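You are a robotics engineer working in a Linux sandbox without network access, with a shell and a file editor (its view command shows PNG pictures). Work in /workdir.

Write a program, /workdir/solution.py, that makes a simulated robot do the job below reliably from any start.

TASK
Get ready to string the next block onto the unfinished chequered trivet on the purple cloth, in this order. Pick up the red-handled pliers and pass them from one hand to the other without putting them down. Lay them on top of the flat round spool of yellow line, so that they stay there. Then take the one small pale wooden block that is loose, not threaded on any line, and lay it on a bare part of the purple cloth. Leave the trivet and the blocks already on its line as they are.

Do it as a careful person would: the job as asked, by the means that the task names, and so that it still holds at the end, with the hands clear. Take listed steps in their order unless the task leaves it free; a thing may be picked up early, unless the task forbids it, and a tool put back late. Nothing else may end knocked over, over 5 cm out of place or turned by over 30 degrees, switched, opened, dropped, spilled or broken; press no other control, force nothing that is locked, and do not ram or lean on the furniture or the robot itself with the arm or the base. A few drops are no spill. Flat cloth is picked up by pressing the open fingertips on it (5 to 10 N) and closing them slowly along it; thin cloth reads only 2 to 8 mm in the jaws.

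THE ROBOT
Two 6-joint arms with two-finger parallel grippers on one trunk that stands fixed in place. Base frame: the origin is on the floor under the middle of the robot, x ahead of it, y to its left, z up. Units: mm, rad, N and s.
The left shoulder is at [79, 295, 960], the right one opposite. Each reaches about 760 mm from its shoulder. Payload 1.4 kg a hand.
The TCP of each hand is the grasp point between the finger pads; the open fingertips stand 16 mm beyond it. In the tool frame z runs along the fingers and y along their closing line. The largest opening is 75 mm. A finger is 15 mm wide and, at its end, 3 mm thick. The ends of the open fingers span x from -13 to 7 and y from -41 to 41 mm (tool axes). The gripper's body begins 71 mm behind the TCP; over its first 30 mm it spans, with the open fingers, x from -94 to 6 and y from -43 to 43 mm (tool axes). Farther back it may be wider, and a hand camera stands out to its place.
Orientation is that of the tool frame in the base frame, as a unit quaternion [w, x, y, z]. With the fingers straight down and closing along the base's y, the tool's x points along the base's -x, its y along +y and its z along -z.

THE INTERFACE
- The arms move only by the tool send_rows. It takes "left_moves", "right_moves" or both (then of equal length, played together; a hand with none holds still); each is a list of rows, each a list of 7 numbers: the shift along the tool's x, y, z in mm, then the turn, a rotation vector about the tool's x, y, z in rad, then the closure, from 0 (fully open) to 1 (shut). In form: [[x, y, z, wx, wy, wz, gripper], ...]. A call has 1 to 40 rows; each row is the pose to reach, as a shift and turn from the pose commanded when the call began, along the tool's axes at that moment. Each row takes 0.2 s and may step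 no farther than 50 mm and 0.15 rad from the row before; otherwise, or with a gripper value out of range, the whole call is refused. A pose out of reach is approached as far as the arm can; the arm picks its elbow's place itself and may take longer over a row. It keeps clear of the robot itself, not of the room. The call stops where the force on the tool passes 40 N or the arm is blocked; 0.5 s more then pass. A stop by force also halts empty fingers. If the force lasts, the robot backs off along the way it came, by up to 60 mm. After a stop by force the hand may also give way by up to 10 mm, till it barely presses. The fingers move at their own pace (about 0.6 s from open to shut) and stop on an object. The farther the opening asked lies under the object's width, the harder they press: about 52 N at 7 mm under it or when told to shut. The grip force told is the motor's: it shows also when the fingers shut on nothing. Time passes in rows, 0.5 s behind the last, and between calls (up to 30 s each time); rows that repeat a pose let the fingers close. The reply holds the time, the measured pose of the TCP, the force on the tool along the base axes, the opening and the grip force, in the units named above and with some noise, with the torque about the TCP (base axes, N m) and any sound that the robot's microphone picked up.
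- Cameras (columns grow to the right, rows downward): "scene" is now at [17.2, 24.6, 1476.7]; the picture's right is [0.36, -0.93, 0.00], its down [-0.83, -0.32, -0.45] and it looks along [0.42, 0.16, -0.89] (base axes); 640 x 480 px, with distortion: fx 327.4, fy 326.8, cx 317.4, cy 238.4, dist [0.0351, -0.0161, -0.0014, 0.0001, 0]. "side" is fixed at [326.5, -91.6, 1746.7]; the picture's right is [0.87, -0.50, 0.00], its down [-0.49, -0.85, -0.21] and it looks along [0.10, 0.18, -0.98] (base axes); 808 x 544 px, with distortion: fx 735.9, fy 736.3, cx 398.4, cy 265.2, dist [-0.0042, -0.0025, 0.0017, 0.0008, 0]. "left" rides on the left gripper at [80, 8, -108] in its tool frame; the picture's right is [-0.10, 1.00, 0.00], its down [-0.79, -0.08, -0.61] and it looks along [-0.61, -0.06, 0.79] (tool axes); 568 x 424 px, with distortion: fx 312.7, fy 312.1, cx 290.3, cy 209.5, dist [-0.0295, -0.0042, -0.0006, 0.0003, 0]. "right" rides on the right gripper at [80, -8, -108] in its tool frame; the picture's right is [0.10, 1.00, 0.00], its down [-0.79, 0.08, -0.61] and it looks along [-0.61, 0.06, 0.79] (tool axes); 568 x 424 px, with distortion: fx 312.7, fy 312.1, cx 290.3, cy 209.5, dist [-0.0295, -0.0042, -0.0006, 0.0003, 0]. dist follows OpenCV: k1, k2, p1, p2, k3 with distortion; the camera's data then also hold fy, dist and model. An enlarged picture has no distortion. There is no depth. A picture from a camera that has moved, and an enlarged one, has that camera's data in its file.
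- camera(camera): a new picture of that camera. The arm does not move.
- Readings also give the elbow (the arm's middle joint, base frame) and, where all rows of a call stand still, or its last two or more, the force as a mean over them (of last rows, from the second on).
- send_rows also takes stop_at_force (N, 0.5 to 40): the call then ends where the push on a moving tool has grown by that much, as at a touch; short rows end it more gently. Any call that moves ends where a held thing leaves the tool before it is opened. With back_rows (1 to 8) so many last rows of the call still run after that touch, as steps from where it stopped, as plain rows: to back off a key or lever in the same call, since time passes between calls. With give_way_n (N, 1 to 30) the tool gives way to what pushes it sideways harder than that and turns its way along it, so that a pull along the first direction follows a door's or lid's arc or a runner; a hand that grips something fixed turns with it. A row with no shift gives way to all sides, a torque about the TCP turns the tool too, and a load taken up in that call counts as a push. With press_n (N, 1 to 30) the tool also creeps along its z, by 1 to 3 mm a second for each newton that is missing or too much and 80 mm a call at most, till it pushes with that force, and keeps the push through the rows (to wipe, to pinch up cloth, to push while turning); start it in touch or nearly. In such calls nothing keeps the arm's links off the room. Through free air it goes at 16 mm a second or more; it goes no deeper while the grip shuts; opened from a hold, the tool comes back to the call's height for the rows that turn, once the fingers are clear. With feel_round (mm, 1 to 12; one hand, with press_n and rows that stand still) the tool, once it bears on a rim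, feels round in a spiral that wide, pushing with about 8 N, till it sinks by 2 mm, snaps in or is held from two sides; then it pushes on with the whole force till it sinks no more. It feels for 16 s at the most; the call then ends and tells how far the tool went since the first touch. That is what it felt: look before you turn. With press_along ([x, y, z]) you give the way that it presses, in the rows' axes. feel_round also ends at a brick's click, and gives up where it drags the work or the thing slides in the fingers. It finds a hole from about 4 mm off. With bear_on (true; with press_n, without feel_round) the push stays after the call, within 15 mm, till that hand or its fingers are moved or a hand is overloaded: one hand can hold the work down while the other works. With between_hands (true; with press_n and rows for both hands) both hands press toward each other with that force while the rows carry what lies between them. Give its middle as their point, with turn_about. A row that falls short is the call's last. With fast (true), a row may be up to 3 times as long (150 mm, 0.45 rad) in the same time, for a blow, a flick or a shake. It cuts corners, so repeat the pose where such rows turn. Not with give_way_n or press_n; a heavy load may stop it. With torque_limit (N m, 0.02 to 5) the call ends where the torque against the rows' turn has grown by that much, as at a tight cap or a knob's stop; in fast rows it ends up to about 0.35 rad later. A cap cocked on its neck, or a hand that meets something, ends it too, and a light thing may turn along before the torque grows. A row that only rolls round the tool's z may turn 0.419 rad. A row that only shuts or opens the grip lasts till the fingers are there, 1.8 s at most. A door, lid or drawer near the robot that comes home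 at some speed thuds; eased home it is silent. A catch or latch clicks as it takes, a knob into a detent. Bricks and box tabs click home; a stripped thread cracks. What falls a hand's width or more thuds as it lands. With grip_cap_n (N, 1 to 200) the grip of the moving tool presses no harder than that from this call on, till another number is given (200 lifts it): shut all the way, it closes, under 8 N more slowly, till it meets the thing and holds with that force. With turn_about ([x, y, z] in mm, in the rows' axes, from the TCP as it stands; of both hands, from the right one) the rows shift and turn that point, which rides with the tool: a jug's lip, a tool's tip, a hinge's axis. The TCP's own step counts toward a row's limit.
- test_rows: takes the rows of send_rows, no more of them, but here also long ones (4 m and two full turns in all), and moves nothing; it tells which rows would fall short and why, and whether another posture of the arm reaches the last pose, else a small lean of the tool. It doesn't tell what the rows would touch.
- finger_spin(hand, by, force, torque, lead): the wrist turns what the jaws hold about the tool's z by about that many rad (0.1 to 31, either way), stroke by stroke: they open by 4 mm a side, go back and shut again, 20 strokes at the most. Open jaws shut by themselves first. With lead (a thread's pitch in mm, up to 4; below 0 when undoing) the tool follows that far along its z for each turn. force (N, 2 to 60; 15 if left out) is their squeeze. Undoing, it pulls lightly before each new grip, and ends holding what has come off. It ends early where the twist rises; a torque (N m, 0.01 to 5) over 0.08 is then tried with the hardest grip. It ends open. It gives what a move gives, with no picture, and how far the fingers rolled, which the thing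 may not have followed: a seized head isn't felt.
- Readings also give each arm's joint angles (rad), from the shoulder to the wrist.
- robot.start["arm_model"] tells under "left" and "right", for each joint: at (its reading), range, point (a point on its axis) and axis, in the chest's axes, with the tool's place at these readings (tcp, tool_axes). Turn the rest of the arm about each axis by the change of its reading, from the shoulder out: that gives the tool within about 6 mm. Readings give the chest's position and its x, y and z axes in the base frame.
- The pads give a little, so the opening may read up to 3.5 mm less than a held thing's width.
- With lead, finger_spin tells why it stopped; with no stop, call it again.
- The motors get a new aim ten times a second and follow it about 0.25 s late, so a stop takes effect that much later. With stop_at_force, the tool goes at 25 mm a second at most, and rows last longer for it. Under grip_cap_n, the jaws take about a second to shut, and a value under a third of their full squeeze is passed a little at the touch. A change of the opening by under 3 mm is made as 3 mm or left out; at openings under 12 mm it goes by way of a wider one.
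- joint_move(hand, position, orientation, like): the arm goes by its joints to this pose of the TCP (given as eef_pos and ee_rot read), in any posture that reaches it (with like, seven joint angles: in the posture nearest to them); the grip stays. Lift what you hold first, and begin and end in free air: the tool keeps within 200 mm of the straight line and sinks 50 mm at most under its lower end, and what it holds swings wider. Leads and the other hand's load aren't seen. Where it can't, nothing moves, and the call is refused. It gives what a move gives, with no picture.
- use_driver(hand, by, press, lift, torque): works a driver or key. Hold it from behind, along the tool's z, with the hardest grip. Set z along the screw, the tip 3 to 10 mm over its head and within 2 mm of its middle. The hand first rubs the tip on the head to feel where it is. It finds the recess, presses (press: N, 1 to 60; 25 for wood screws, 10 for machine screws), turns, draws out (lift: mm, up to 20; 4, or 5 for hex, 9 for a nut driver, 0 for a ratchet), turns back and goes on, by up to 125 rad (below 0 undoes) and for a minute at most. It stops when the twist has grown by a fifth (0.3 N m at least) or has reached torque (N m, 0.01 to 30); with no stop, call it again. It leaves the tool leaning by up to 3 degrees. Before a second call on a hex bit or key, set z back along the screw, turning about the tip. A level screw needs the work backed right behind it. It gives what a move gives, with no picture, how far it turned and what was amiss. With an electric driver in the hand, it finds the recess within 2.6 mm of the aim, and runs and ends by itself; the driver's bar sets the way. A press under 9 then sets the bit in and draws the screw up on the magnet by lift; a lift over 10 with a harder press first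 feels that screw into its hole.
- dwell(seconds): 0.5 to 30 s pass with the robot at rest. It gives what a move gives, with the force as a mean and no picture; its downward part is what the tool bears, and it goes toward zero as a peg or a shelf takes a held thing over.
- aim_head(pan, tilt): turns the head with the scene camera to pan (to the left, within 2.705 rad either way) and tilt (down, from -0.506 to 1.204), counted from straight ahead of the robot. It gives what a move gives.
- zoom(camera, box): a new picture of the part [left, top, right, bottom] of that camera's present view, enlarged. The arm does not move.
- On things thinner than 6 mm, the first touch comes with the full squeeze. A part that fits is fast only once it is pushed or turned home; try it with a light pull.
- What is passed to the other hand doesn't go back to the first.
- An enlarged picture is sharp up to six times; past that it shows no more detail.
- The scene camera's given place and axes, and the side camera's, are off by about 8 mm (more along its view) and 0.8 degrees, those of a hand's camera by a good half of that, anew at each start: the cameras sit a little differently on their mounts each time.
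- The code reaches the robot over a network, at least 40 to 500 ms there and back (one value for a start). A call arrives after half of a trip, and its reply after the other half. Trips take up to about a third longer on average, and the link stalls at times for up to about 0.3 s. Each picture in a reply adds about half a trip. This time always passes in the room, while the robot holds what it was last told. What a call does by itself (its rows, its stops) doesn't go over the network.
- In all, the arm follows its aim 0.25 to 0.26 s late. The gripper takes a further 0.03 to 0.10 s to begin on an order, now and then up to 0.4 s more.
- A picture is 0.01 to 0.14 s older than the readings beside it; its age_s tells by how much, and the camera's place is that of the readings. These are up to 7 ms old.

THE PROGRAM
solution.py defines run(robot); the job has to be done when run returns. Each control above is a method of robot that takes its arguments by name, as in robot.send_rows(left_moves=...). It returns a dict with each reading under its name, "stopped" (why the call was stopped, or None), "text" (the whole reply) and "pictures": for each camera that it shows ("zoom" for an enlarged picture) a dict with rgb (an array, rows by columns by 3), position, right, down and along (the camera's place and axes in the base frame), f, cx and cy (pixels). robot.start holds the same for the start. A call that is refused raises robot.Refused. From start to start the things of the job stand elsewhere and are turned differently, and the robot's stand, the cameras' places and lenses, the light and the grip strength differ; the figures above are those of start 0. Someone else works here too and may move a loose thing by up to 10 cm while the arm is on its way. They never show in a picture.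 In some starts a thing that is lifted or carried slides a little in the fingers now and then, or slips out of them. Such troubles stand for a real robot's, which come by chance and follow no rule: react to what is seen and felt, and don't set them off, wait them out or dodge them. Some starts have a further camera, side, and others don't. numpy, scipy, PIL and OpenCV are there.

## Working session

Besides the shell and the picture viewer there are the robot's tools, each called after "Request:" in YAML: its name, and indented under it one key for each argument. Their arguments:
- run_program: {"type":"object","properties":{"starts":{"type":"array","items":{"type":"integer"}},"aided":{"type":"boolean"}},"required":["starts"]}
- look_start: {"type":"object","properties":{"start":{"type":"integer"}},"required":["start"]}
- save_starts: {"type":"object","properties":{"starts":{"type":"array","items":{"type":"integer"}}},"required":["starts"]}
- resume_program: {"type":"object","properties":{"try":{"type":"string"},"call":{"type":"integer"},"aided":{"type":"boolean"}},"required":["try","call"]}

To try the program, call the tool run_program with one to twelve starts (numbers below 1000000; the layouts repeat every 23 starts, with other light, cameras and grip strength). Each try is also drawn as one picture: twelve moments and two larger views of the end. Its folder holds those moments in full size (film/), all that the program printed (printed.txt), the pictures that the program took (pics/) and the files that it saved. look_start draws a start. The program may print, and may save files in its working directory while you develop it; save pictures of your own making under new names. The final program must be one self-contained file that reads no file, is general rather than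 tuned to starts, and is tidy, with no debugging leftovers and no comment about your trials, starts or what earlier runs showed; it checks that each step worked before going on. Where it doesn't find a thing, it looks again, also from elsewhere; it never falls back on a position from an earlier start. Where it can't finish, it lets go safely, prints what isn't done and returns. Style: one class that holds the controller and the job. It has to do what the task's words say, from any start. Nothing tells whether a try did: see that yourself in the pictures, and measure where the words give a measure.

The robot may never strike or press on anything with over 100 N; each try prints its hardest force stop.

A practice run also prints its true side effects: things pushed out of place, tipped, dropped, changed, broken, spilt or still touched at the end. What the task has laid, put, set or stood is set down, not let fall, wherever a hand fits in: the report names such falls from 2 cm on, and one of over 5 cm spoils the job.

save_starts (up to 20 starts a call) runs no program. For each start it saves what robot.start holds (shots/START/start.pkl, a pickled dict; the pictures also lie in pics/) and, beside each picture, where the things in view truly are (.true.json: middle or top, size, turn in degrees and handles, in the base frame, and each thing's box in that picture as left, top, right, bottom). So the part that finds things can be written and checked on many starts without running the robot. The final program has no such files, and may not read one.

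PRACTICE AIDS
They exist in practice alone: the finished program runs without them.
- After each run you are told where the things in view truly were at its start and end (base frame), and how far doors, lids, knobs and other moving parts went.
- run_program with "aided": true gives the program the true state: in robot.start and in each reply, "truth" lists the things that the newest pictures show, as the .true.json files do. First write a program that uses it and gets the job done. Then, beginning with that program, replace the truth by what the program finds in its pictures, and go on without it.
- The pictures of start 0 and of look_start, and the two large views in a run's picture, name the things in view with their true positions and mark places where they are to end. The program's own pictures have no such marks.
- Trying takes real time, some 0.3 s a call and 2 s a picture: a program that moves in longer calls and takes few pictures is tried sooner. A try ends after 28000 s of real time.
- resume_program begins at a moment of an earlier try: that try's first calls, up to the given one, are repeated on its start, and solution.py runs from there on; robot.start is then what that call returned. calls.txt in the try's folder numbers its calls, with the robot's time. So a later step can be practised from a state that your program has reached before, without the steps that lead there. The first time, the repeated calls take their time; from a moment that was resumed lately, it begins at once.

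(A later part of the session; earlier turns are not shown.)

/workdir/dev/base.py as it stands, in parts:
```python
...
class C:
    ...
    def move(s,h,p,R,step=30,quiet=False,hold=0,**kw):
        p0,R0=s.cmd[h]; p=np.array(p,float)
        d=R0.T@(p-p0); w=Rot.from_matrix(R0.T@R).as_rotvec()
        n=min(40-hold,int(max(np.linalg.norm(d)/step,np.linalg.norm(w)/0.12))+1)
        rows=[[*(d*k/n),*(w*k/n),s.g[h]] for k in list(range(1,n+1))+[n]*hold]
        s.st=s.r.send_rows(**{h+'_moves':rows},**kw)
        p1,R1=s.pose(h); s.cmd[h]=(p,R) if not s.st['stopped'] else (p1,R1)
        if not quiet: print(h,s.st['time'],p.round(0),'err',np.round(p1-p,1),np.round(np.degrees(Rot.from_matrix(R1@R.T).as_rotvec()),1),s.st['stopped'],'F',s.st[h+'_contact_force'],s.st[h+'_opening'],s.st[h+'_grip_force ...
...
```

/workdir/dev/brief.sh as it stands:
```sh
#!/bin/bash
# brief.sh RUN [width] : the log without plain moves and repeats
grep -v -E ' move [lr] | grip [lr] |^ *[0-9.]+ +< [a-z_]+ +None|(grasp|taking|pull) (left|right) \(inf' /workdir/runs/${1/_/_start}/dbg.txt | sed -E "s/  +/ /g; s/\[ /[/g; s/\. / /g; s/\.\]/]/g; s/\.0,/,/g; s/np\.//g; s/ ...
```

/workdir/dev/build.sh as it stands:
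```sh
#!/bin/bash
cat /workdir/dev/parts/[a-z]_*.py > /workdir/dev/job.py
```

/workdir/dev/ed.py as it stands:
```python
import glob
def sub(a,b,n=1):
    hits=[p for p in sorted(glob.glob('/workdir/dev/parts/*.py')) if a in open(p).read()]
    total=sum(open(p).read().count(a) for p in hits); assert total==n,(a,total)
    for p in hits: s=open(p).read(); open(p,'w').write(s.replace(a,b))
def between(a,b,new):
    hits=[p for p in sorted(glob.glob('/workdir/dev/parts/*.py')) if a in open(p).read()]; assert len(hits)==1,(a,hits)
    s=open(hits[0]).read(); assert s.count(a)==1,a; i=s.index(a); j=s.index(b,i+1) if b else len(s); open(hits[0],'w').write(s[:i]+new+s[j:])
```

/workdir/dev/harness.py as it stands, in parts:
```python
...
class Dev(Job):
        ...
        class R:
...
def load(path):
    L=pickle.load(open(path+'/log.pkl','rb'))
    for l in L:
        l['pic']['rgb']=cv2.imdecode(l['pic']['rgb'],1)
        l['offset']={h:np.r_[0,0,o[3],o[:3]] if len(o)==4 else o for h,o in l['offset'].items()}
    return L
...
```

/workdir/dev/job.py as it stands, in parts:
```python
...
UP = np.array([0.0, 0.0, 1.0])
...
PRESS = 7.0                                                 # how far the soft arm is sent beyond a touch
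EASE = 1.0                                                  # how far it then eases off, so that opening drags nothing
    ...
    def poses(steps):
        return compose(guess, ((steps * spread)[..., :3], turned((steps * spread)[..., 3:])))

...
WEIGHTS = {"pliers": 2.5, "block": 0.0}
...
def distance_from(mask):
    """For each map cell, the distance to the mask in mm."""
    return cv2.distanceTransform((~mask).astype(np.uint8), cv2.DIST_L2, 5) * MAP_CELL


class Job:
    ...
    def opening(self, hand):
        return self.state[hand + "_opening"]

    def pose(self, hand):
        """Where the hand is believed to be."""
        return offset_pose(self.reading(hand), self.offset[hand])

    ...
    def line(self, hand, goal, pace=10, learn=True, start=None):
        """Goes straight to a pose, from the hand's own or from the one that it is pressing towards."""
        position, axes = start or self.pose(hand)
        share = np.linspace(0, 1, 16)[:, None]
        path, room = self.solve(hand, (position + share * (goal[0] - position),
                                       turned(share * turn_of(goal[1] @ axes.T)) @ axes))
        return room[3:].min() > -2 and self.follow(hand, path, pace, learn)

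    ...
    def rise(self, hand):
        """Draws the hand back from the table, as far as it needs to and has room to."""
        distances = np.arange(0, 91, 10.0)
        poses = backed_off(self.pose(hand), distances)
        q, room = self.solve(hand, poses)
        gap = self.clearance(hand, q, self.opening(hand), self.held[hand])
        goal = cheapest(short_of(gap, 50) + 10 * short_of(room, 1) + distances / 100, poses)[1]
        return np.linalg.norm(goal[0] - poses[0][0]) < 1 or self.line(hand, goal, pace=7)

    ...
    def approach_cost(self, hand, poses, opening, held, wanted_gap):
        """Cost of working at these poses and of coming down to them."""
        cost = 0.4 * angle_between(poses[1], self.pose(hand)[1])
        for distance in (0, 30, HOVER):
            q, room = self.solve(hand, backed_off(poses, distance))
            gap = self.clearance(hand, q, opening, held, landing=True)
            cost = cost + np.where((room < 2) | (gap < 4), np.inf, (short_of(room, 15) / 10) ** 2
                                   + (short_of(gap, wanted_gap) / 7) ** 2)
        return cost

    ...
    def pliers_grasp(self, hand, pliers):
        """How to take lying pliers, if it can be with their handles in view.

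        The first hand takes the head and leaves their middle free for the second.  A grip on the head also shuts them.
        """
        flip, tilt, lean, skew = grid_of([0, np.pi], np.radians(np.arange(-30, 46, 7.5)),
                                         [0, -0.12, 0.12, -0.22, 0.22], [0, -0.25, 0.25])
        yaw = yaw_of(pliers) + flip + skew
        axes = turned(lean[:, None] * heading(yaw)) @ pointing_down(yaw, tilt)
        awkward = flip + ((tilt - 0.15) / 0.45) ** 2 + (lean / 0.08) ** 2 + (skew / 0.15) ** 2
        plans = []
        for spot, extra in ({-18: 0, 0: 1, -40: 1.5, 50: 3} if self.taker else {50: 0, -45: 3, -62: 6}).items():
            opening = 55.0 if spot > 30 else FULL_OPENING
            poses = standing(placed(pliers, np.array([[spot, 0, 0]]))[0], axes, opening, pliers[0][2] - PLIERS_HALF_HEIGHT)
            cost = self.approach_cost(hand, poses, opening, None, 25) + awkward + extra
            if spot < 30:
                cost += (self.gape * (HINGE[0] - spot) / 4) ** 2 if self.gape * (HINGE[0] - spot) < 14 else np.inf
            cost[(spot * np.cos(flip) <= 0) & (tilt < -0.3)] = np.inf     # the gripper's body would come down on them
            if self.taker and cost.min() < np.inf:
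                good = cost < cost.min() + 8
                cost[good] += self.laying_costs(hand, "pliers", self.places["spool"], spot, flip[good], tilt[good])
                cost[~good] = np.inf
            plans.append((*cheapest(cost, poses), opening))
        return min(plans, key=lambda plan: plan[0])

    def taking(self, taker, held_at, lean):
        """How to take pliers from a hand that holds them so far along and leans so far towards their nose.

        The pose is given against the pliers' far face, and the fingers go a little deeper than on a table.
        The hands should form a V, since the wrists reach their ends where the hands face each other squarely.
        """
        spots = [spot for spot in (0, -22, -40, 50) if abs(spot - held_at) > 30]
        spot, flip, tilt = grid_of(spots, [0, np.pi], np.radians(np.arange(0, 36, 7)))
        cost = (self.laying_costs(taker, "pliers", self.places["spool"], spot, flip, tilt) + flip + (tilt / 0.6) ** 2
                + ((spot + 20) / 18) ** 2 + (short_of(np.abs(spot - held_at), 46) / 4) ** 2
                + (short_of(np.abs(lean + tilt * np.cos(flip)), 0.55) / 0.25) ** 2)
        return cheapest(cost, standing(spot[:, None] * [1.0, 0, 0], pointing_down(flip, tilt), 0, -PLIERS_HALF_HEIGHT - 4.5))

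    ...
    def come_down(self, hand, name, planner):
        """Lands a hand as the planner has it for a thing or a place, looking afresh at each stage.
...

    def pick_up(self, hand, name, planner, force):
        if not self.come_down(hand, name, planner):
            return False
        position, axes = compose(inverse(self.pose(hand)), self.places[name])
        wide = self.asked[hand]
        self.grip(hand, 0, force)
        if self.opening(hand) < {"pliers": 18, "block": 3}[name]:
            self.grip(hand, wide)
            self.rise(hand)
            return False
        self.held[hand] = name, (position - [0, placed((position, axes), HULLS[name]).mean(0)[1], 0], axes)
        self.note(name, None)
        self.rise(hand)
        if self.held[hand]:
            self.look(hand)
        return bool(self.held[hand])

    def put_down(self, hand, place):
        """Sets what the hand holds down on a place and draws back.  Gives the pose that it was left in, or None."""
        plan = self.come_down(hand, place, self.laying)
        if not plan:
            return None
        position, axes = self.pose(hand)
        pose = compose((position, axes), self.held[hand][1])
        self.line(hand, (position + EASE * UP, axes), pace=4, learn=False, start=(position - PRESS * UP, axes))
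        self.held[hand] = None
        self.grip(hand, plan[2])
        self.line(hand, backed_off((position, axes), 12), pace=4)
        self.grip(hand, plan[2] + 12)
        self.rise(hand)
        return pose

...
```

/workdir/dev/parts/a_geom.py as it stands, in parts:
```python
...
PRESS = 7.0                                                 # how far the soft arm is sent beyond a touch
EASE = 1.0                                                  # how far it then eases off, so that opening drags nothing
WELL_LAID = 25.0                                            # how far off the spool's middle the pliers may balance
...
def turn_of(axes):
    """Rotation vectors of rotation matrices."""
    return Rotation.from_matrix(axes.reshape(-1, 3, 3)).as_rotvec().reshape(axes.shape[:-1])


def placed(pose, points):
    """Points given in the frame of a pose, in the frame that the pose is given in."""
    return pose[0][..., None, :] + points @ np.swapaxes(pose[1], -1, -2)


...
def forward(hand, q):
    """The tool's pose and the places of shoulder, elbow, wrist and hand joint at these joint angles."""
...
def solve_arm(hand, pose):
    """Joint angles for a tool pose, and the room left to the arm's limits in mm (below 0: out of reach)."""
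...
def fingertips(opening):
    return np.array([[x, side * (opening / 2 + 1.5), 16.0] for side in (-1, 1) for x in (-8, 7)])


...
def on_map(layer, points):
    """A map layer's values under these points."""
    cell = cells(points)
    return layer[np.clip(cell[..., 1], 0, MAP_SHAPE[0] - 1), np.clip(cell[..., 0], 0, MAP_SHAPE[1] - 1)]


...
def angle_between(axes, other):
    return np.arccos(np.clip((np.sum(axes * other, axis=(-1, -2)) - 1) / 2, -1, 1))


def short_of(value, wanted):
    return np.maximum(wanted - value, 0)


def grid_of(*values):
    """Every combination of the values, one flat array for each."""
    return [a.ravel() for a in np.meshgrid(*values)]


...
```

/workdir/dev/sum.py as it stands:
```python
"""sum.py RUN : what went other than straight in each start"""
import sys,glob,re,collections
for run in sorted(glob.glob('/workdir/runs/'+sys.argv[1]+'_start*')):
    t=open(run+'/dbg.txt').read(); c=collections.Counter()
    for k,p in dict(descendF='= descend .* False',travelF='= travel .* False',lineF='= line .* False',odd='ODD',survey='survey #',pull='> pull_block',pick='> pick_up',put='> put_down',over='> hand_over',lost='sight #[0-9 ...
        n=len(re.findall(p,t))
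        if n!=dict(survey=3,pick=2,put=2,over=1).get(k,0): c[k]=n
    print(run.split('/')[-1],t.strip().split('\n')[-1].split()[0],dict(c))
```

```bash
cd /workdir; python dev/sum.py 017; dev/brief.sh 017_13 170 | grep -v "= taking\|= pliers_grasp" | sed -n '1,200p' | awk '/lay_block/{f=1} f' | head -70
```

```text
017_start0 283.5 {}
017_start12 318.4 {'lineF': 2, 'odd': 3, 'pull': 1}
017_start13 492.7 {'travelF': 1, 'lineF': 1, 'odd': 2, 'survey': 5, 'pull': 1, 'pick': 4, 'over': 2}
017_start15 270.5 {}
 372 > lay_block
 372 > pull_block
 372 = block_pull left (2.6, [665 -2 772.6] z(-12,44), 0, [-73 15 -0 ])
 372 = block_pull right (5.7, [661 1 772.3] z(12,48), 0, [-49 5 -0 ])
 394 sight #48 l block [654 0 764 ]@98 0.97/1.00 off [-11 1 9] [-2 -1 1.5] true [662, 0, 764.0]@-81
 394 = block_pull left (2, [665 -2 772.6] z(-12,44), 0, [-73 15 -0 ])
 398 sight #49 l block [655 3 764 ]@98 0.97/1.00 off [-11 1 9] [-2 -1 1.3] true [662, 0, 764.0]@-81
 401 sight #50 l block [656 3 764 ]@97 0.94/0.89 off [-11 1 9] [-2 -1 1.2] true [662, 0, 764.0]@-81
 405 sight #51 l block [656 3 764 ]@97 off [-11 1 10] [-3 -1 0.6] true [663, 0, 764.0]@-81
 416 < pull_block True
 416 = block_grasp left (4.4, [593 11 776.8] z(0,40), 47.0)
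 416 = block_grasp right (3.4, [594 11 777.1] z(6,36), 47.0)
 416 > pick_up right block block_grasp 25
 439 sight #53 r block [600 11 764 ]@101 1.00/1.00 off [-9 -4 -3] [-2 1 0.2] true [607, 10, 764.0]@-79
 439 = block_grasp right (2.9, [594 10 777.1] z(11,36), 47.0)
 443 sight #54 r block [601 9 764 ]@100 1.00/1.00 off [-9 -4 -3] [-1 1 1 ] true [607, 10, 764.0]@-79
 447 sight #55 r block [602 10 764]@98 1.00/1.00 off [-9 -4 -3] [-1 1 0.7] true [607, 10, 764.0]@-79
 451 sight #56 r block [601 10 764 ]@99 1.00/1.00 off [-9 -4 -3] [-1 1 0.7] true [607, 10, 764.0]@-79
 457 < pick_up True
 457 > put_down right cloth
 457 = laying right (0.2, [494 128 780.2] z(22,37), 34.0)
 463 sight #58 r cloth [499 130 762 ]@0 off [-6 -13 -4] [-2 1 0.9] 
 463 = laying right (0.1, [494 128 780.2] z(22,37), 34.0)
 466 sight #59 r cloth [499 130 762 ]@0 off [-4 -13 -4] [-2 0 0.7] 
 470 sight #60 r cloth [499 130 762 ]@0 off [-6 -13 -4] [-2 0 1.1] 
 473 sight #61 r cloth [499 130 762 ]@0 off [-6 -15 -5] [-2 0 1 ] 
 482 < put_down [501 132 766.4] z(-136,179)
 492 survey #63 {pliers: [492 -78 790 ]@19, spool: [503 -76 782 ]@80, block: [500 143 764 ]@110, cloth: [499 130 762 ]@0} yaw 44 {pliers: True_, block: False} ..
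 492 > let_go
 492 END cpu 189 {pliers: True_, block: True_}
```

```bash
cd /workdir; dev/brief.sh 017_13 200 | grep -v "= taking" | awk '/lay_block/{f=1} !f' | cut -c1-200; grep -h ODD runs/017_start1[23]/dbg.txt | cut -c1-250
```

```text
 0 > pass_pliers
 16 survey #2 {pliers: [259 302 768 ]@-166, spool: [498 -77 782 ]@-80, block: [654 1 764 ]@100, cloth: [499 130 762 ]@0} yaw 44 {pliers: False, block: False} ..
 16 = pliers_grasp left (6.7, [302 312 776 ] z(0,0), 75.0)
 16 > pick_up left pliers pliers_grasp 200
 16 = pliers_grasp left (6.7, [302 312 776 ] z(0,0), 75.0)
 35 sight #7 l pliers [308 341 768 ]@153 .. off [0 0 0] [-0 -3 1.3] true [314, 360, 768.0]@168
 35 = pliers_grasp left (4.7, [265 364 777.5] z(153,15), 55.0)
 52 sight #8 l pliers [314 339 768 ]@155 .. off [0 0 -4] [-0 -4 1.9] true [314, 360, 768.0]@168
 52 = pliers_grasp left (4.4, [270 359 777.5] z(155,15), 55.0)
 58 sight #9 l pliers [314 338 768 ]@155 .. off [0 0 -4] [-0 -4 1.6] true [314, 360, 768.0]@168
 64 sight #10 l pliers [315 339 768 ]@155 .. off [0 0 -4] [-0 -4 1.5] true [314, 360, 768.0]@168
 70 sight #11 l pliers [316 340 768 ]@155 .. off [0 0 -4] [-0 -4 1.4] true [314, 360, 768.0]@168
 79 ODD False stopped in row 11 (left hand): the held thing left the tool; the commanded pose is now the measured one [stopped in row 11 (left hand): the held thing left the tool; the commanded pose i
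 79 = line left False
 79 < pick_up False
 79 > pass_pliers
 89 survey #12 {pliers: [301 345 768 ]@155, spool: [498 -77 782 ]@50, block: [654 1 764 ]@101, cloth: [499 130 762 ]@0} yaw 44 {pliers: False, block: False} ..
 89 = pliers_grasp left (5.1, [257 366 777.5] z(155,15), 55.0)
 89 > pick_up left pliers pliers_grasp 200
 89 = pliers_grasp left (5.1, [257 366 777.5] z(155,15), 55.0)
 112 sight #17 l pliers [310 335 768 ]@156 .. off [0 0 -4] [-0 -4 1.9] true [308, 347, 768.0]@156
 112 = pliers_grasp left (4.4, [266 355 777.5] z(156,15), 55.0)
 117 sight #18 l pliers [310 336 768 ]@156 .. off [0 0 -4] [-0 -4 1.9] true [308, 347, 768.0]@156
 123 sight #19 l pliers [310 337 768 ]@155 .. off [0 0 -4] [-0 -4 1.6] true [308, 347, 768.0]@156
 129 sight #20 l pliers [306 338 768 ]@156 .. off [0 0 -3] [-0 -4 1.6] true [308, 347, 768.0]@156
 138 held #21 l [-44 -1 3.6] x [1 0.01 0.03] z [0.03 -0 -1 ] ..
 138 < pick_up True
 138 > hand_over left right
 143 = meeting left [652 74 883.4] z(-76,94)
 155 ODD False stopped in row 24 (left hand): the held thing left the tool; the commanded pose is now the measured one [stopped in row 24 (left hand): the held thing left the tool; the commanded pose 
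 155 = travel left False
 155 > pass_pliers
 167 survey #22 {pliers: [544 338 768 ]@165, spool: [498 -77 782 ]@-80, block: [654 0 764 ]@101, cloth: [499 130 762 ]@0} yaw 44 {pliers: False, block: False} ..
 167 = pliers_grasp left (3.8, [494 352 776.8] z(-15,8), 55.0)
 167 > pick_up left pliers pliers_grasp 200
 167 = pliers_grasp left (3.8, [494 352 776.8] z(-15,8), 55.0)
 190 sight #27 l pliers [543 332 768 ]@166 .. off [0 0 -1] [-0 -3 1.7] true [545, 346, 768.0]@170
 190 = pliers_grasp left (3.2, [492 344 776.8] z(-14,8), 55.0)
 196 sight #28 l pliers [543 331 768 ]@165 .. off [0 0 0] [-0 -3 1.5] true [545, 346, 768.0]@170
 202 sight #29 l pliers [543 331 768 ]@165 .. off [0 0 1] [-0 -3 1.3] true [545, 346, 768.0]@170
 208 sight #30 l pliers [543 330 768 ]@165 .. off [0 0 1] [-1 -3 1 ] true [545, 346, 768.0]@170
 216 held #31 l [-51 -0 17.5] x [0.99 0.02 -0.14] z [-0.13 -0.01 -0.99] ..
 216 < pick_up True
 216 > hand_over left right
 222 = meeting left [645 141 881.6] z(-77,92)
 240 held #32 l [-51 -0 17.5] x [0.99 0.02 -0.14] z [-0.13 -0.01 -0.99] ..
 256 > close_in right [-28 0 4.6] z(0,35) [602 111 884.1] z(-69,94)
 285 < close_in [-20 -1 20.8] z(-179,35) ..
 291 held #37 r [-19 0 19.9] x [-0.82 0 0.57] z [-0.57 -0.01 -0.82] ..
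 291 > lay_pliers
 291 > put_down right spool
 315 = laying right (0.6, [465 -90 799.5] z(19,35), 62.2)
 325 held #38 r [-18 0 21.1] x [-0.79 0.01 0.61] z [-0.61 -0.03 -0.79] ..
 325 sight #38 r spool [498 -77 782 ]@-80 .. off [-7 -4 -3] [-1 1 1 ] true [506, -79, 771.0]@-57
 325 = laying right (0, [465 -89 799.8] z(17,37), 61.9)
 332 held #39 r [-17 -1 20.2] x [-0 -0.01 0 ] z [-0 -0.03 -0 ] ..
 332 sight #39 r spool [498 -77 782 ]@-80 .. off [-7 -4 -2] [-1 1 1.5] true [506, -79, 771.0]@-57
 340 held #40 r [-17 -0 19.5] x [-0.79 -0 0.61] z [-0.61 -0.02 -0.79] ..
 340 sight #40 r spool [495 -81 782 ]@-80 .. off [-7 -4 -3] [-1 1 1.7] true [506, -79, 771.0]@-57
 348 held #41 r [-16 -1 18.5] x [-0 -0.02 0.61] z [-0.61 -0.02 -0 ] ..
 348 sight #41 r spool [498 -79 782 ]@-80 .. off [-7 -4 -2] [-1 1 2.1] true [510, -78, 771.0]@-58
 362 < put_down [489 -83 797.3] z(-159,178)
 372 survey #43 {pliers: [492 -78 790 ]@19, spool: [502 -76 782 ]@70, block: [654 0 764 ]@100, cloth: [499 130 762 ]@0} yaw 44 {pliers: True_, block: False} ..
 225.3    ODD False None ["right hand out of reach, approached as far as the arm can: row 1 (row 1: the arm can't take that pose from this posture; short by 0.0 mm and 0.07 rad)"] 62.4 [523.5, -20.1, 801.1]
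 228.9    ODD False None ["right hand out of reach, approached as far as the arm can: row 1 (row 1: the arm can't take that pose from this posture; short by 7.0 mm and 0.052 rad)"] 74.4 [525.6, -18.3, 815.9]
 230.9    ODD False None ["right hand out of reach, approached as far as the arm can: row 2 (row 2: the arm can't take that pose from this posture; short by 5.0 mm and 0.035 rad)"] 74.4 [525.5, -19.6, 820.8]
  79.3    ODD False stopped in row 11 (left hand): the held thing left the tool; the commanded pose is now the measured one ['stopped in row 11 (left hand): the held thing left the tool; the commanded pose is now the measured one'] 0.0 [275.0, 357.9,
 155.1    ODD False stopped in row 24 (left hand): the held thing left the tool; the commanded pose is now the measured one ['stopped in row 24 (left hand): the held thing left the tool; the commanded pose is now the measured one'] 0.0 [537.4, 340.0,
```

```bash
cd /workdir; grep -A22 "> put_down right cloth" runs/017_start13/dbg.txt | cut -c1-170; grep -B12 -A8 -m1 "ODD" runs/017_start12/dbg.txt | cut -c1-190; python - <<'E'
import sys; sys.path.insert(0,'/workdir/dev')
from harness import *
M=pickle.load(open('/workdir/runs/017_start12/moves.pkl','rb'))
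for m in M:
    if m['hand']=='right' and m['read'][0][2]<870 and m['read'][0][0]<560 and abs(m['read'][0][1]+20)<40: print(m['read'][0],m['q'],m['path'][-1],solve_arm('right',m['cmd']))
E
python dev/show.py 017_13 8 21 31 32 33 37
```

```text
 457.8   > put_down right cloth
 457.8    = laying right (0.2, [494.8 128.7 780.2] z(22,37) x[-0.74 -0.3  -0.6 ], 34.0)
 463.7    move r [473. 120. 847.] err [-1.  -0.7  0.6] [-0.4  0.1 -0.2] trim [ 2. -1.  4.] op 25.0 
 463.7    sight #58 r cloth [499.  130.5 762. ]@0  off [ -6. -13.  -4.] [-2.5  1.   0.9] 
 463.7    = laying right (0.1, [494.8 128.7 780.2] z(22,37) x[-0.74 -0.3  -0.6 ], 34.0)
 466.7    move r [483. 123. 819.] err [ 0.1 -1.   1.3] [-0.2 -0.1  0. ] trim [ 2. -0.  3.] op 25.0 
 466.7    sight #59 r cloth [499.  130.5 762. ]@0  off [ -4. -13.  -4.] [-2.6  0.8  0.7] 
 470.1    move r [490. 126. 800.] err [ 0.9 -0.7  2.5] [-0.2 -0.3 -0.4] trim [ 1. -0.  2.] op 25.0 
 470.1    sight #60 r cloth [499.  130.5 762. ]@0  off [ -6. -13.  -4.] [-2.5  0.9  1.1] 
 473.8    move r [497. 132. 781.] err [2.1 3.4 8.2] [ 0.9 -0.8 -0. ] trim [ 1. -0.  2.] op 25.0 nolearn
 473.8    sight #61 r cloth [499.  130.5 762. ]@0  off [ -6. -15.  -5.] [-2.6  0.8  1. ] 
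 476.2    move r [497. 132. 784.] err [0.5 1.6 2.4] [ 0.4 -0.3  0. ] trim [ 1. -0.  2.] op 25.0 nolearn
 477.3    grip r (34.0) 33.9 0.0
 478.9    move r [492. 129. 791.] err [-1.5 -0.4 -1.1] [0.1 0.2 0.1] trim [2. 0. 3.] op 33.9 
 480.0    grip r (46.0) 45.9 0.0
 482.8    move r [481. 126. 829.] err [1.2 1.4 0.2] [0.4 0.1 0.3] trim [ 2. -1.  3.] op 45.9 
 482.8   < put_down  [501.3 132.6 766.4] z(-136,179) x[-0.34  0.94  0.01]
 491.5    move r [ 292. -359.  961.] err [1.9 1.1 0.6] [0.3 0.  0.2] trim [ 1. -1.  2.] op 45.9 
 492.7   survey #63 {'pliers': '[492.5 -78.2 790. ]@19', 'spool': '[503.4 -76.2 782. ]@80', 'block': '[500.3 143.7 764. ]@110', 'cloth': '[499.  130.5 762. ]@0'} yaw 44.2
 492.7  < lay_block  None
 492.7  > let_go
 492.7  < let_go  None
 492.7  END cpu 189 {'pliers': np.True_, 'block': np.True_}
 197.2    sight #23 r spool [565.5  -1.7 782. ]@50 0.86/0.86 0.86/0.86 0.86/0.86 0.86/0.86 0.86/0.86 0.86/0.86 0.86/0.86 0.86/0.86 0.86/0.86 0.86/0.86 0.86/0.86 0.86/0.86 0.94/0.57 off [ 1. 
 197.2    = laying right (0.3, [531.   -8.2 799.8] z(11,20) x[-0.93 -0.14 -0.35], 62.4)
 204.1    move r [526. -10. 840.] err [2.1 0.1 1.1] [ 0.3 -0.3 -0. ] trim [-1.  0.  0.] op 53.4 
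 204.1    held #24 r [-23.1   0.9  13.4] x [-0.94  0.02  0.35] z [-0.35  0.01 -0.94] 0.83/0.85 0.83/0.85 0.83/0.85 0.83/0.85 0.83/0.85 0.83/0.85 0.83/0.85 0.83/0.85 0.83/0.85 0.83/0.85 0.83/
 204.1    sight #24 r spool [565.1  -2.7 782. ]@50 0.83/0.85 0.83/0.85 0.83/0.85 0.83/0.85 0.83/0.85 0.83/0.85 0.83/0.85 0.83/0.85 0.83/0.85 0.83/0.85 0.83/0.85 0.83/0.85 0.68/0.41 off [ 1. 
 211.7    move r [525. -11. 817.] err [-2.6 -1.2 -1. ] [-0.3  0.5 -0.1] trim [1. 1. 1.] op 53.4 
 211.7    held #25 r [-23.6   1.5  13.4] x [-0.94  0.02  0.35] z [-0.35  0.01 -0.94] 0.94/0.86 0.94/0.86 0.94/0.86 0.94/0.86 0.94/0.86 0.94/0.86 0.94/0.86 0.94/0.86 0.94/0.86 0.94/0.86 0.94/
 211.7    sight #25 r spool [565.1  -2.7 782. ]@50 0.94/0.86 0.94/0.86 0.94/0.86 0.94/0.86 0.94/0.86 0.94/0.86 0.94/0.86 0.94/0.86 0.94/0.86 0.94/0.86 0.94/0.86 0.94/0.86 0.35/0.23 0.34/0.22
 220.9    move r [529. -10. 797.] err [-1.6 -0.3  3.9] [-0.1 -0.1 -0.1] trim [1. 1. 1.] op 53.4 nolearn
 220.9    held #26 r [-22.9   0.5  13. ] x [-0.93  0.02  0.36] z [-0.36  0.02 -0.93] 0.95/0.85
 220.9    sight #26 r spool [565.1  -2.7 782. ]@50 0.95/0.85 off [ 1.  9. -3.] [ 1.6 -1.  -0.2] true [566.0, -11.0, 771.0]@-78
 223.4    move r [530.  -7. 803.] err [1.  2.2 5.7] [ 0.2 -0.5  0.3] trim [1. 1. 1.] op 53.4 nolearn
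 225.3    ODD False None ["right hand out of reach, approached as far as the arm can: row 1 (row 1: the arm can't take that pose from this posture; short by 0.0 mm and 0.07 rad)"] 62.4 [523.
 225.3    grip r (62.4) 62.4 0.1
 227.0    move r [533.  -6. 822.] err [ 6.2  4.  13.6] [-0.7  1.5 -0.2] trim [-2. -1. -6.] op 62.4 
 228.1    grip r (74.4) 74.4 0.1
 228.9    ODD False None ["right hand out of reach, approached as far as the arm can: row 1 (row 1: the arm can't take that pose from this posture; short by 7.0 mm and 0.052 rad)"] 74.4 [525
 228.9    move r [527.  -9. 813.] err [  3.6   1.4 -15.6] [ 0.2 -0.2  0. ] trim [-2. -1. -6.] op 74.4 
 228.9    = line right False
 228.9   < put_down  [554.7  -4.9 792.7] z(53,179) x[ 0.98  0.18 -0.01]
 230.9    ODD False None ["right hand out of reach, approached as far as the arm can: row 2 (row 2: the arm can't take that pose from this posture; short by 5.0 mm and 0.035 rad)"] 74.4 [525
[519.4 -18.6 869.1] [0.56 1.03 0.73 1.04 1.65 0.21] [0.56 1.04 0.71 1.05 1.65 0.21] (array([0.56, 1.03, 0.71, 1.03, 1.65, 0.2 ]), np.float64(14.379153854758556))
[525.1 -18.4 843. ] [0.56 1.09 0.71 1.02 1.71 0.37] [0.56 1.09 0.71 1.03 1.71 0.37] (array([0.56, 1.08, 0.71, 1.  , 1.71, 0.38]), np.float64(14.001179072454875))
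[523.9 -20.  819.2] [0.56 1.13 0.73 0.98 1.7  0.37] [0.55 1.13 0.72 0.98 1.7  0.37] (array([0.56, 1.12, 0.74, 0.96, 1.71, 0.37]), np.float64(16.00635312716713))
[528.  -18.4 799.6] [0.56 1.15 0.77 0.92 1.71 0.37] [0.55 1.16 0.75 0.92 1.71 0.37] (array([0.55, 1.16, 0.76, 0.89, 1.71, 0.36]), np.float64(17.58648337957061))
[529.  -16.2 806.3] [0.56 1.14 0.76 0.92 1.71 0.37] [0.56 1.15 0.77 0.92 1.71 0.37] (array([0.56, 1.11, 0.76, 0.9 , 1.71, 0.37]), np.float64(17.53651089675168))
[532.1 -14.8 825. ] [0.56 1.29 0.38 1.19 1.71 0.38] [0.56 1.12 0.77 0.94 1.71 0.37] (array([0.56, 1.1 , 0.79, 0.92, 1.72, 0.38]), np.float64(19.258933893981123))
[525.6 -18.3 815.9] [0.56 1.32 0.35 1.22 1.71 0.38] [0.56 1.35 0.24 1.32 1.71 0.38] (array([0.56, 1.13, 0.75, 0.96, 1.71, 0.38]), np.float64(16.41542697680603))
[525.5 -19.6 820.8] [0.56 1.33 0.32 1.25 1.71 0.38] [0.56 1.34 0.24 1.32 1.71 0.38] (array([0.56, 1.19, 0.63, 1.05, 1.71, 0.37]), np.float64(9.892338947555686))
```

View /workdir/dev/m1.png

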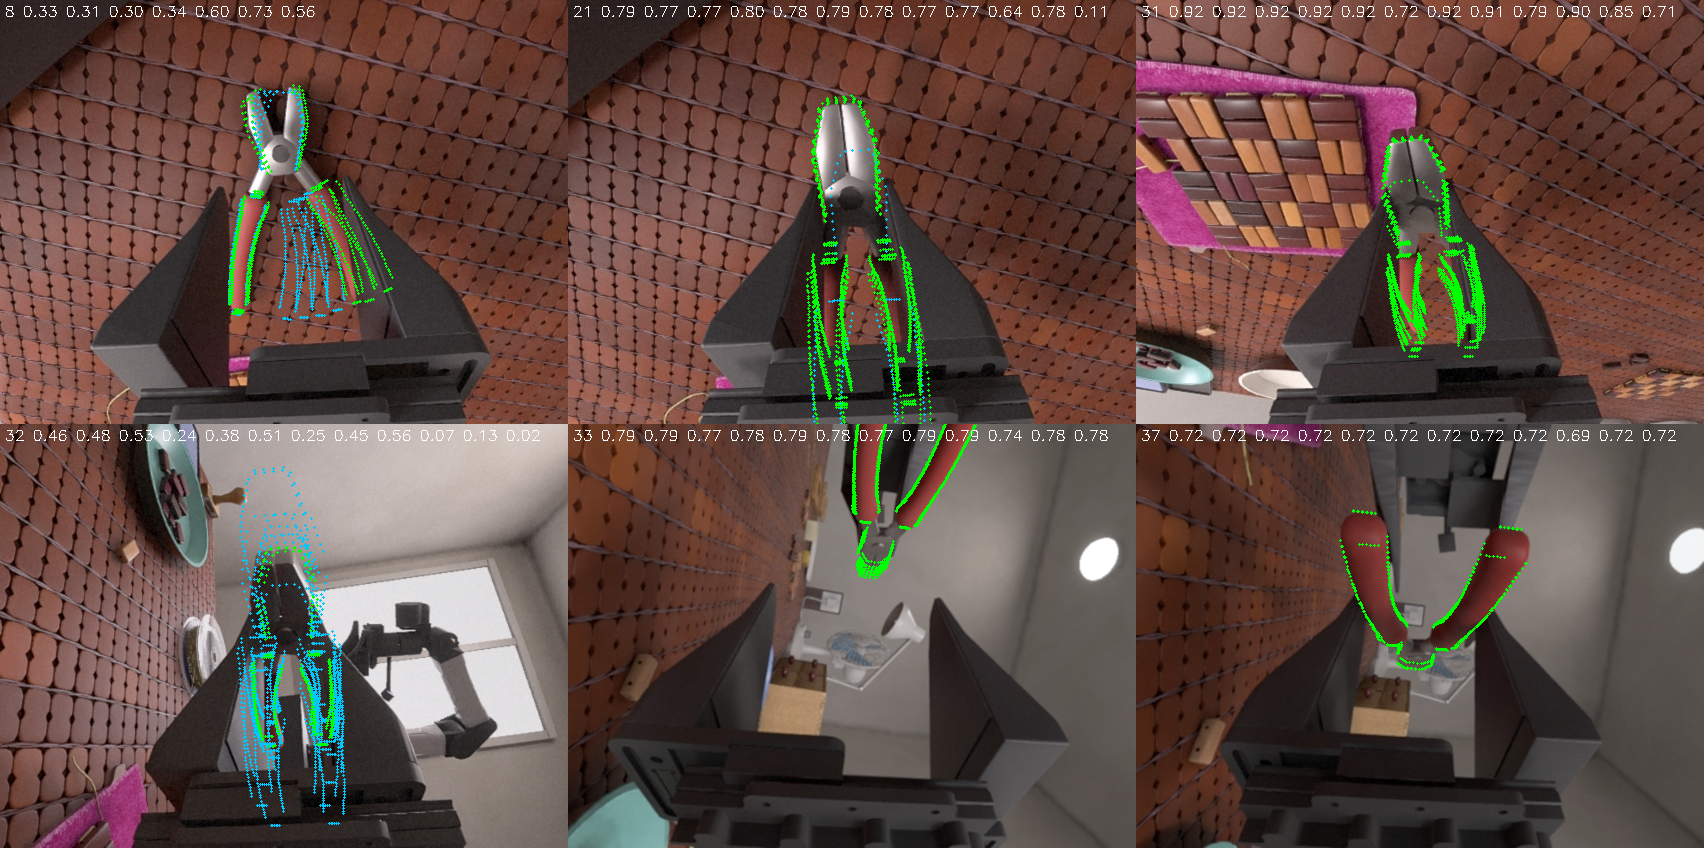

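```bash
cd /workdir; grep -n -E " 2(2[0-9]|3[0-2])\.[0-9] s" runs/017_start12/calls.txt; cat > solution.py <<'E'
import numpy as np
def run(robot):
    def show(tag,r):
        odd=[l for l in r['text'].split('\n') if not l.startswith(('left_','right_','chest','head','left joints','right joints'))]
        print(tag,r['right_eef_pos'],r['right_ee_rot'],r['right_joint angles'],r['right_opening'],r['right_contact_force'],r['stopped'],odd)
    show('start',robot.start)
    show('zero shut',robot.send_rows(right_moves=[[0,0,0,0,0,0,1]]))
    show('zero shut',robot.send_rows(right_moves=[[0,0,0,0,0,0,1]],grip_cap_n=200))
    show('zero open',robot.send_rows(right_moves=[[0,0,0,0,0,0,1-62.4/75]],grip_cap_n=200))
    show('zero open',robot.send_rows(right_moves=[[0,0,0,0,0,0,1-62.4/75]],grip_cap_n=200))
    show('up',robot.send_rows(right_moves=[[0,0,-5*i,0,0,0,1-62.4/75] for i in range(1,4)]))
E
```

```text
64:64 220.9 s send_rows
65:65 221.1 s camera
66:66 223.4 s send_rows
67:67 225.3 s send_rows
68:68 227.0 s send_rows
69:69 228.1 s send_rows
70:70 228.9 s send_rows
71:71 229.1 s camera
72:72 230.9 s send_rows
```

Request:
resume_program:
  try: "017_start12"
  call: 66
  aided: true

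```text
start 12: the program ran to its end; ended at 229 s after 5 calls; force stops 0; side effects: none; picture: runs/018_start12/film.png
truly, at the start (base frame, mm): pliers middle [271.0, 432.0, 768.0], turned -25.0 degrees; line spool middle [566.0, -11.0, 771.0], turned -78.0 degrees; pale wooden block middle [676.0, 28.0, 764.0], turned 15.0 degrees; microfibre cloth middle [491.0, 216.0, 761.0], its own corners [[456.0, 336.0, 762.0], [381.0, 153.0, 762.0], [527.0, 93.0, 762.0], [601.0, 282.0, 762.0]], 100% lying open; block pair middle [434.0, 216.0, 767.0], turned to -0.1 degrees (shut 0.0, open 16.0); block pair middle [442.0, 241.0, 767.0], turned to -1.5 degrees (shut 0.0, open 16.0); block pair middle [427.0, 191.0, 767.0], turned to -0.1 degrees (shut 0.0, open 16.0); block pair middle [449.0, 265.0, 767.0], turned to 0.0 degrees (shut 0.0, open 16.0); block pair middle [457.0, 290.0, 767.0], turned to 0.1 degrees (shut 0.0, open 16.0); block pair middle [459.0, 208.0, 766.0], turned to -0.1 degrees (shut 0.0, open 16.0); block pair middle [466.0, 233.0, 766.0], turned to -0.8 degrees (shut 0.0, open 16.0); inner strung block middle [452.0, 186.0, 766.0], turned -17.0 degrees; block pair middle [474.0, 258.0, 766.0], turned to 0.0 degrees (shut 0.0, open 16.0); outer strung block middle [446.0, 160.0, 766.0], turned -3.0 degrees; block pair middle [481.0, 282.0, 766.0], turned to 0.1 degrees (shut 0.0, open 16.0); block pair middle [484.0, 201.0, 766.0], turned to -0.1 degrees (shut 0.0, open 16.0)
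truly, at the end (base frame, mm): pliers middle [552.0, -5.0, 790.0], turned 10.0 degrees; line spool middle [566.0, -11.0, 771.0], turned -78.0 degrees; pale wooden block middle [614.0, 74.0, 764.0], turned 31.0 degrees; microfibre cloth middle [491.0, 216.0, 761.0], its own corners [[456.0, 336.0, 762.0], [381.0, 153.0, 762.0], [527.0, 93.0, 762.0], [601.0, 282.0, 762.0]], 100% lying open; spool line middle [568.0, 49.0, 764.0]; threading needle middle [447.0, 34.0, 761.0], turned -35.0 degrees; line tail middle [547.0, 141.0, 764.0]; dark wooden block middle [658.0, -118.0, 768.0], turned -16.0 degrees; working line middle [424.0, 116.0, 762.0]; block pair middle [526.0, 161.0, 767.0], turned to -0.1 degrees (shut 0.0, open 16.0); dark wooden block middle [680.0, -111.0, 768.0], turned -48.0 degrees; dark wooden block middle [687.0, -106.0, 776.0], turned 24.0 degrees; dark wooden block middle [690.0, -99.0, 768.0], turned -51.0 degrees; block pair middle [501.0, 169.0, 766.0], turned to -0.1 degrees (shut 0.0, open 16.0); dark wooden block middle [687.0, -131.0, 776.0], turned 49.0 degrees; outer strung block middle [446.0, 160.0, 766.0], turned -3.0 degrees
truly, parts that move: block pair turns from 0 (shut) to 16 (open) degrees: -0.1 at the start, -0.1 to -0.1 on the way, -0.1 at the end; block pair turns from 0 (shut) to 16 (open) degrees: -1.5 at the start, -1.5 to -1.5 on the way, -1.5 at the end; block pair turns from 0 (shut) to 16 (open) degrees: -0.1 at the start, -0.1 to -0.1 on the way, -0.1 at the end; block pair turns from 0 (shut) to 16 (open) degrees: 0 at the start, 0 to 0 on the way, 0 at the end; block pair turns from 0 (shut) to 16 (open) degrees: 0.1 at the start, 0.1 to 0.1 on the way, 0.1 at the end; block pair turns from 0 (shut) to 16 (open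) degrees: -0.1 at the start, -0.1 to -0.1 on the way, -0.1 at the end; block pair turns from 0 (shut) to 16 (open) degrees: -0.8 at the start, -0.8 to -0.8 on the way, -0.8 at the end; block pair turns from 0 (shut) to 16 (open) degrees: 0 at the start, 0 to 0 on the way, 0 at the end
start [529.1, -16.4, 806.4] [0.173, -0.081, 0.981, 0.009] [0.559, 1.14, 0.0, 0.759, 0.922, 1.71, 0.37] 53.4 [12.6, 7.3, -2.7] None ['time: 223.4']
zero shut [529.6, -16.8, 806.1] [0.173, -0.081, 0.981, 0.01] [0.557, 1.14, 0.0, 0.761, 0.918, 1.71, 0.37] 53.4 [5.2, 3.4, -2.3] None ['time: 224.3']
zero shut [529.6, -16.8, 806.1] [0.173, -0.081, 0.981, 0.01] [0.557, 1.14, 0.0, 0.761, 0.918, 1.71, 0.37] 53.4 [5.8, 3.5, -1.7] None ['time: 225.1']
zero open [526.7, -19.1, 802.7] [0.165, -0.081, 0.983, 0.007] [0.555, 1.147, 0.0, 0.759, 0.932, 1.709, 0.37] 62.4 [-2.8, -0.8, -0.4] None ['time: 226.6', "right hand out of reach, approached as far as the arm can: row 1 (row 1: the arm can't take that pose from this posture; short by 0.0 mm and 0.052 rad)"]
zero open [526.7, -19.1, 802.7] [0.165, -0.081, 0.983, 0.007] [0.555, 1.147, 0.0, 0.759, 0.932, 1.709, 0.37] 62.4 [-2.3, -1.7, 0.1] None ['time: 227.5']
up [532.6, -13.7, 831.7] [0.17, -0.081, 0.982, 0.009] [0.557, 1.196, 0.0, 0.55, 1.082, 1.709, 0.37] 62.4 [6.3, 3.6, -0.8] None ['time: 228.7']
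```

```bash
cd /workdir; cat > solution.py <<'E'
import sys; sys.path.insert(0,'/workdir/dev')
from harness import dev_run as run
E
python - <<'E'
import sys,glob; sys.path.insert(0,'/workdir/dev')
from harness import *
for run in sorted(glob.glob('/workdir/runs/01[457]_start*')):
    M=pickle.load(open(run+'/moves.pkl','rb'))
    for i,m in enumerate(M[:-2]):
        if m['load']=='pliers' and not m['learn'] and not M[i+1]['load'] and m['read'][0][2]<840 and M[i+1]['hand']==m['hand']:
            s=run[-11:]
            for k in (i-2,i-1,i,i+1,i+2):
                n=M[k]; (p,R),_=forward(n['hand'],n['path'][-1]); ax=R[:,1]
                s+=' | %s %4.1f'%((n['read'][0]-p).round(),np.degrees(turn_of(n['read'][1]@R.T)@ax))
            print(s,' cmd-read %.3f'%angle_between(m['cmd'][1],m['read'][1]),'room %.0f'%solve_arm(m['hand'],m['cmd'])[1])
E
```

```text
014_start10 | [-0. -0.  0.] -0.0 | [-0.  1.  2.]  0.0 | [2. 2. 3.]  0.1 | [ 1.  0. -1.]  0.0 | [-0. -1. -1.] -0.1  cmd-read 0.037 room 22
014_start11 | [ 1. -0.  0.] -0.3 | [-2. -1. -2.] -0.1 | [2. 0. 3.]  0.1 | [-1.  0. -4.] -0.2 | [ 1. -1. -1.] -0.1  cmd-read 0.024 room 30
/014_start4 | [-1. -1. -2.]  0.3 | [0. 0. 7.] -0.3 | [3. 1. 3.] -0.5 | [-4. -1. -3.]  0.8 | [ 3.  1. -0.] -0.4  cmd-read 0.037 room 64
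/014_start6 | [-2. -1. -0.]  0.2 | [-2. -2.  6.]  0.4 | [1. 1. 2.] -0.4 | [ 1.  0. -2.] -0.2 | [ 2.  0. -0.] -0.4  cmd-read 0.045 room 35
/014_start9 | [-1.  1.  1.] -0.0 | [-1. -0.  1.]  0.3 | [ 0.  0. -0.]  0.0 | [ 0. -0. -1.]  0.2 | [ 1. -0. -1.]  0.0  cmd-read 0.040 room 40
015_start12 | [-0.  1. -1.] -0.2 | [ 1. -1.  8.] -0.3 | [ 3. -1.  2.] -0.1 | [-2. -0. -1.]  0.7 | [1. 0. 2.]  0.0  cmd-read 0.021 room 42
015_start14 | [-1. -1.  0.]  0.2 | [ 1. -1.  7.] -0.1 | [ 0. -1.  0.]  0.0 | [-1. -0. -2.]  0.2 | [ 0. -1. -1.]  0.1  cmd-read 0.025 room 57
015_start16 | [-1. -1. -0.] -0.0 | [2. 0. 3.]  0.1 | [2. 1. 4.]  0.0 | [1. 0. 1.]  0.1 | [4. 0. 7.] -0.1  cmd-read 0.039 room 31
015_start17 | [-1. -0. -1.]  0.2 | [-0. -0. 17.]  0.2 | [1. 0. 2.] -0.1 | [ 0. -0. -1.]  0.2 | [ 1.  1. -0.] -0.2  cmd-read 0.049 room 40
/017_start0 | [-1. -1.  0.]  0.0 | [ 2.  2. 10.] -0.9 | [1. 0. 1.] -0.4 | [ 2.  1. -1.] -0.6 | [ 1.  0. -1.]  0.0  cmd-read 0.052 room 124
017_start12 | [-3. -1. -1.]  0.5 | [-2. -0.  4.] -0.1 | [1. 2. 6.] -0.5 | [ 6.  4. 14.]  1.6 | [  4.   1. -16.] -0.2  cmd-read 0.052 room 18
017_start13 | [-0. -2.  1.] -0.0 | [3. 3. 8.] -1.5 | [2. 2. 1.] -0.5 | [ 1.  0. -1.] -0.4 | [ 0.  1. -2.]  0.1  cmd-read 0.064 room 106
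017_start15 | [-0. -0.  1.] -0.1 | [0. 1. 4.] -0.1 | [1. 0. 1.] -0.3 | [ 0.  0. -2.] -0.1 | [-0. -1. -1.]  0.3  cmd-read 0.027 room 69
```

```bash
cd /workdir; python - <<'E'
import sys,glob; sys.path.insert(0,'/workdir/dev')
from harness import *
L=load('/workdir/runs/017_start13'); last=None
for i,l in enumerate(L):
    t=l['truth'].get('microfibre cloth')
    if t:
        c=str([x[:2] for x in t[[k for k in t if 'corner' in k][0]]])
        if c!=last: print(i,l['time'],l['tag'],c)
        last=c
E
```

```text
0 0.0  [[527.0, 93.0], [601.0, 282.0], [456.0, 336.0], [381.0, 153.0]]
22 167.4 pass_pliers/survey [[527.0, 94.0], [601.0, 282.0], [456.0, 336.0], [381.0, 153.0]]
30 208.2 pass_pliers/pick_up [[527.0, 94.0], [601.0, 282.0], [458.0, 336.0], [381.0, 153.0]]
31 216.8 pass_pliers/pick_up [[521.0, 99.0], [601.0, 284.0], [463.0, 345.0], [379.0, 168.0]]
61 473.8 lay_block/put_down [[525.0, 102.0], [602.0, 285.0], [463.0, 345.0], [381.0, 165.0]]
62 482.8 lay_block [[524.0, 100.0], [602.0, 286.0], [463.0, 345.0], [382.0, 165.0]]
```

```bash
cd /workdir; python - <<'E'
import sys; sys.path.insert(0,'/workdir/dev')
from ed import *
sub('''awkward = flip + ((tilt - 0.15) / 0.45) ** 2 +''','''awkward = flip + ((tilt * np.cos(flip) - 0.15) / 0.45) ** 2 +''')
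sub('''grid_of(spots, [0, np.pi], np.radians(np.arange(0, 36, 7)))''','''grid_of(spots, [0, np.pi], np.radians(np.arange(-14, 29, 7)))''')
sub('''flip + (tilt / 0.6) ** 2
''','''flip + (tilt / 0.5) ** 2
''')
sub('''        cost = 0.4 * angle_between(poses[1], self.pose(hand)[1])
''','''        cost = 0.4 * angle_between(poses[1], self.pose(hand)[1])
        wanted_room = 15 + 5 * (WEIGHTS[held[0]] if held else 0)
''')
sub('''(short_of(room, 15) / 10) ** 2''','''(short_of(room, wanted_room) / 10) ** 2''')
sub('''10 * short_of(room, 1) + distances''','''10 * short_of(room, 1) + 2 * short_of(room, 8) + distances''')
sub('''    def pick_up(self, hand, name, planner, force):
        if not self.come_down(hand, name, planner):
            return False
''','''    def ease(self, hand):
        """Takes the push off a hand that has landed, so that its fingers drag nothing as they move."""
        position, axes = self.pose(hand)
        self.line(hand, (position + EASE * UP, axes), pace=4, learn=False, start=(position - PRESS * UP, axes))

    def pick_up(self, hand, name, planner, force):
        if not self.come_down(hand, name, planner):
            return False
        if on_map(distance_from(self.bare), placed(self.pose(hand), fingertips(self.opening(hand)))).min() < 20:
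            self.ease(hand)
''')
sub('''        self.line(hand, (position + EASE * UP, axes), pace=4, learn=False, start=(position - PRESS * UP, axes))
        self.held[hand] = None''','''        self.ease(hand)
        self.held[hand] = None''')
sub('how far it then eases off, so that opening drags nothing','how far above that touch it is sent to ease off')
E
dev/build.sh; python -c "
import sys; sys.path.insert(0,'/workdir/dev')
import harness"
```

```text
(no output)
```

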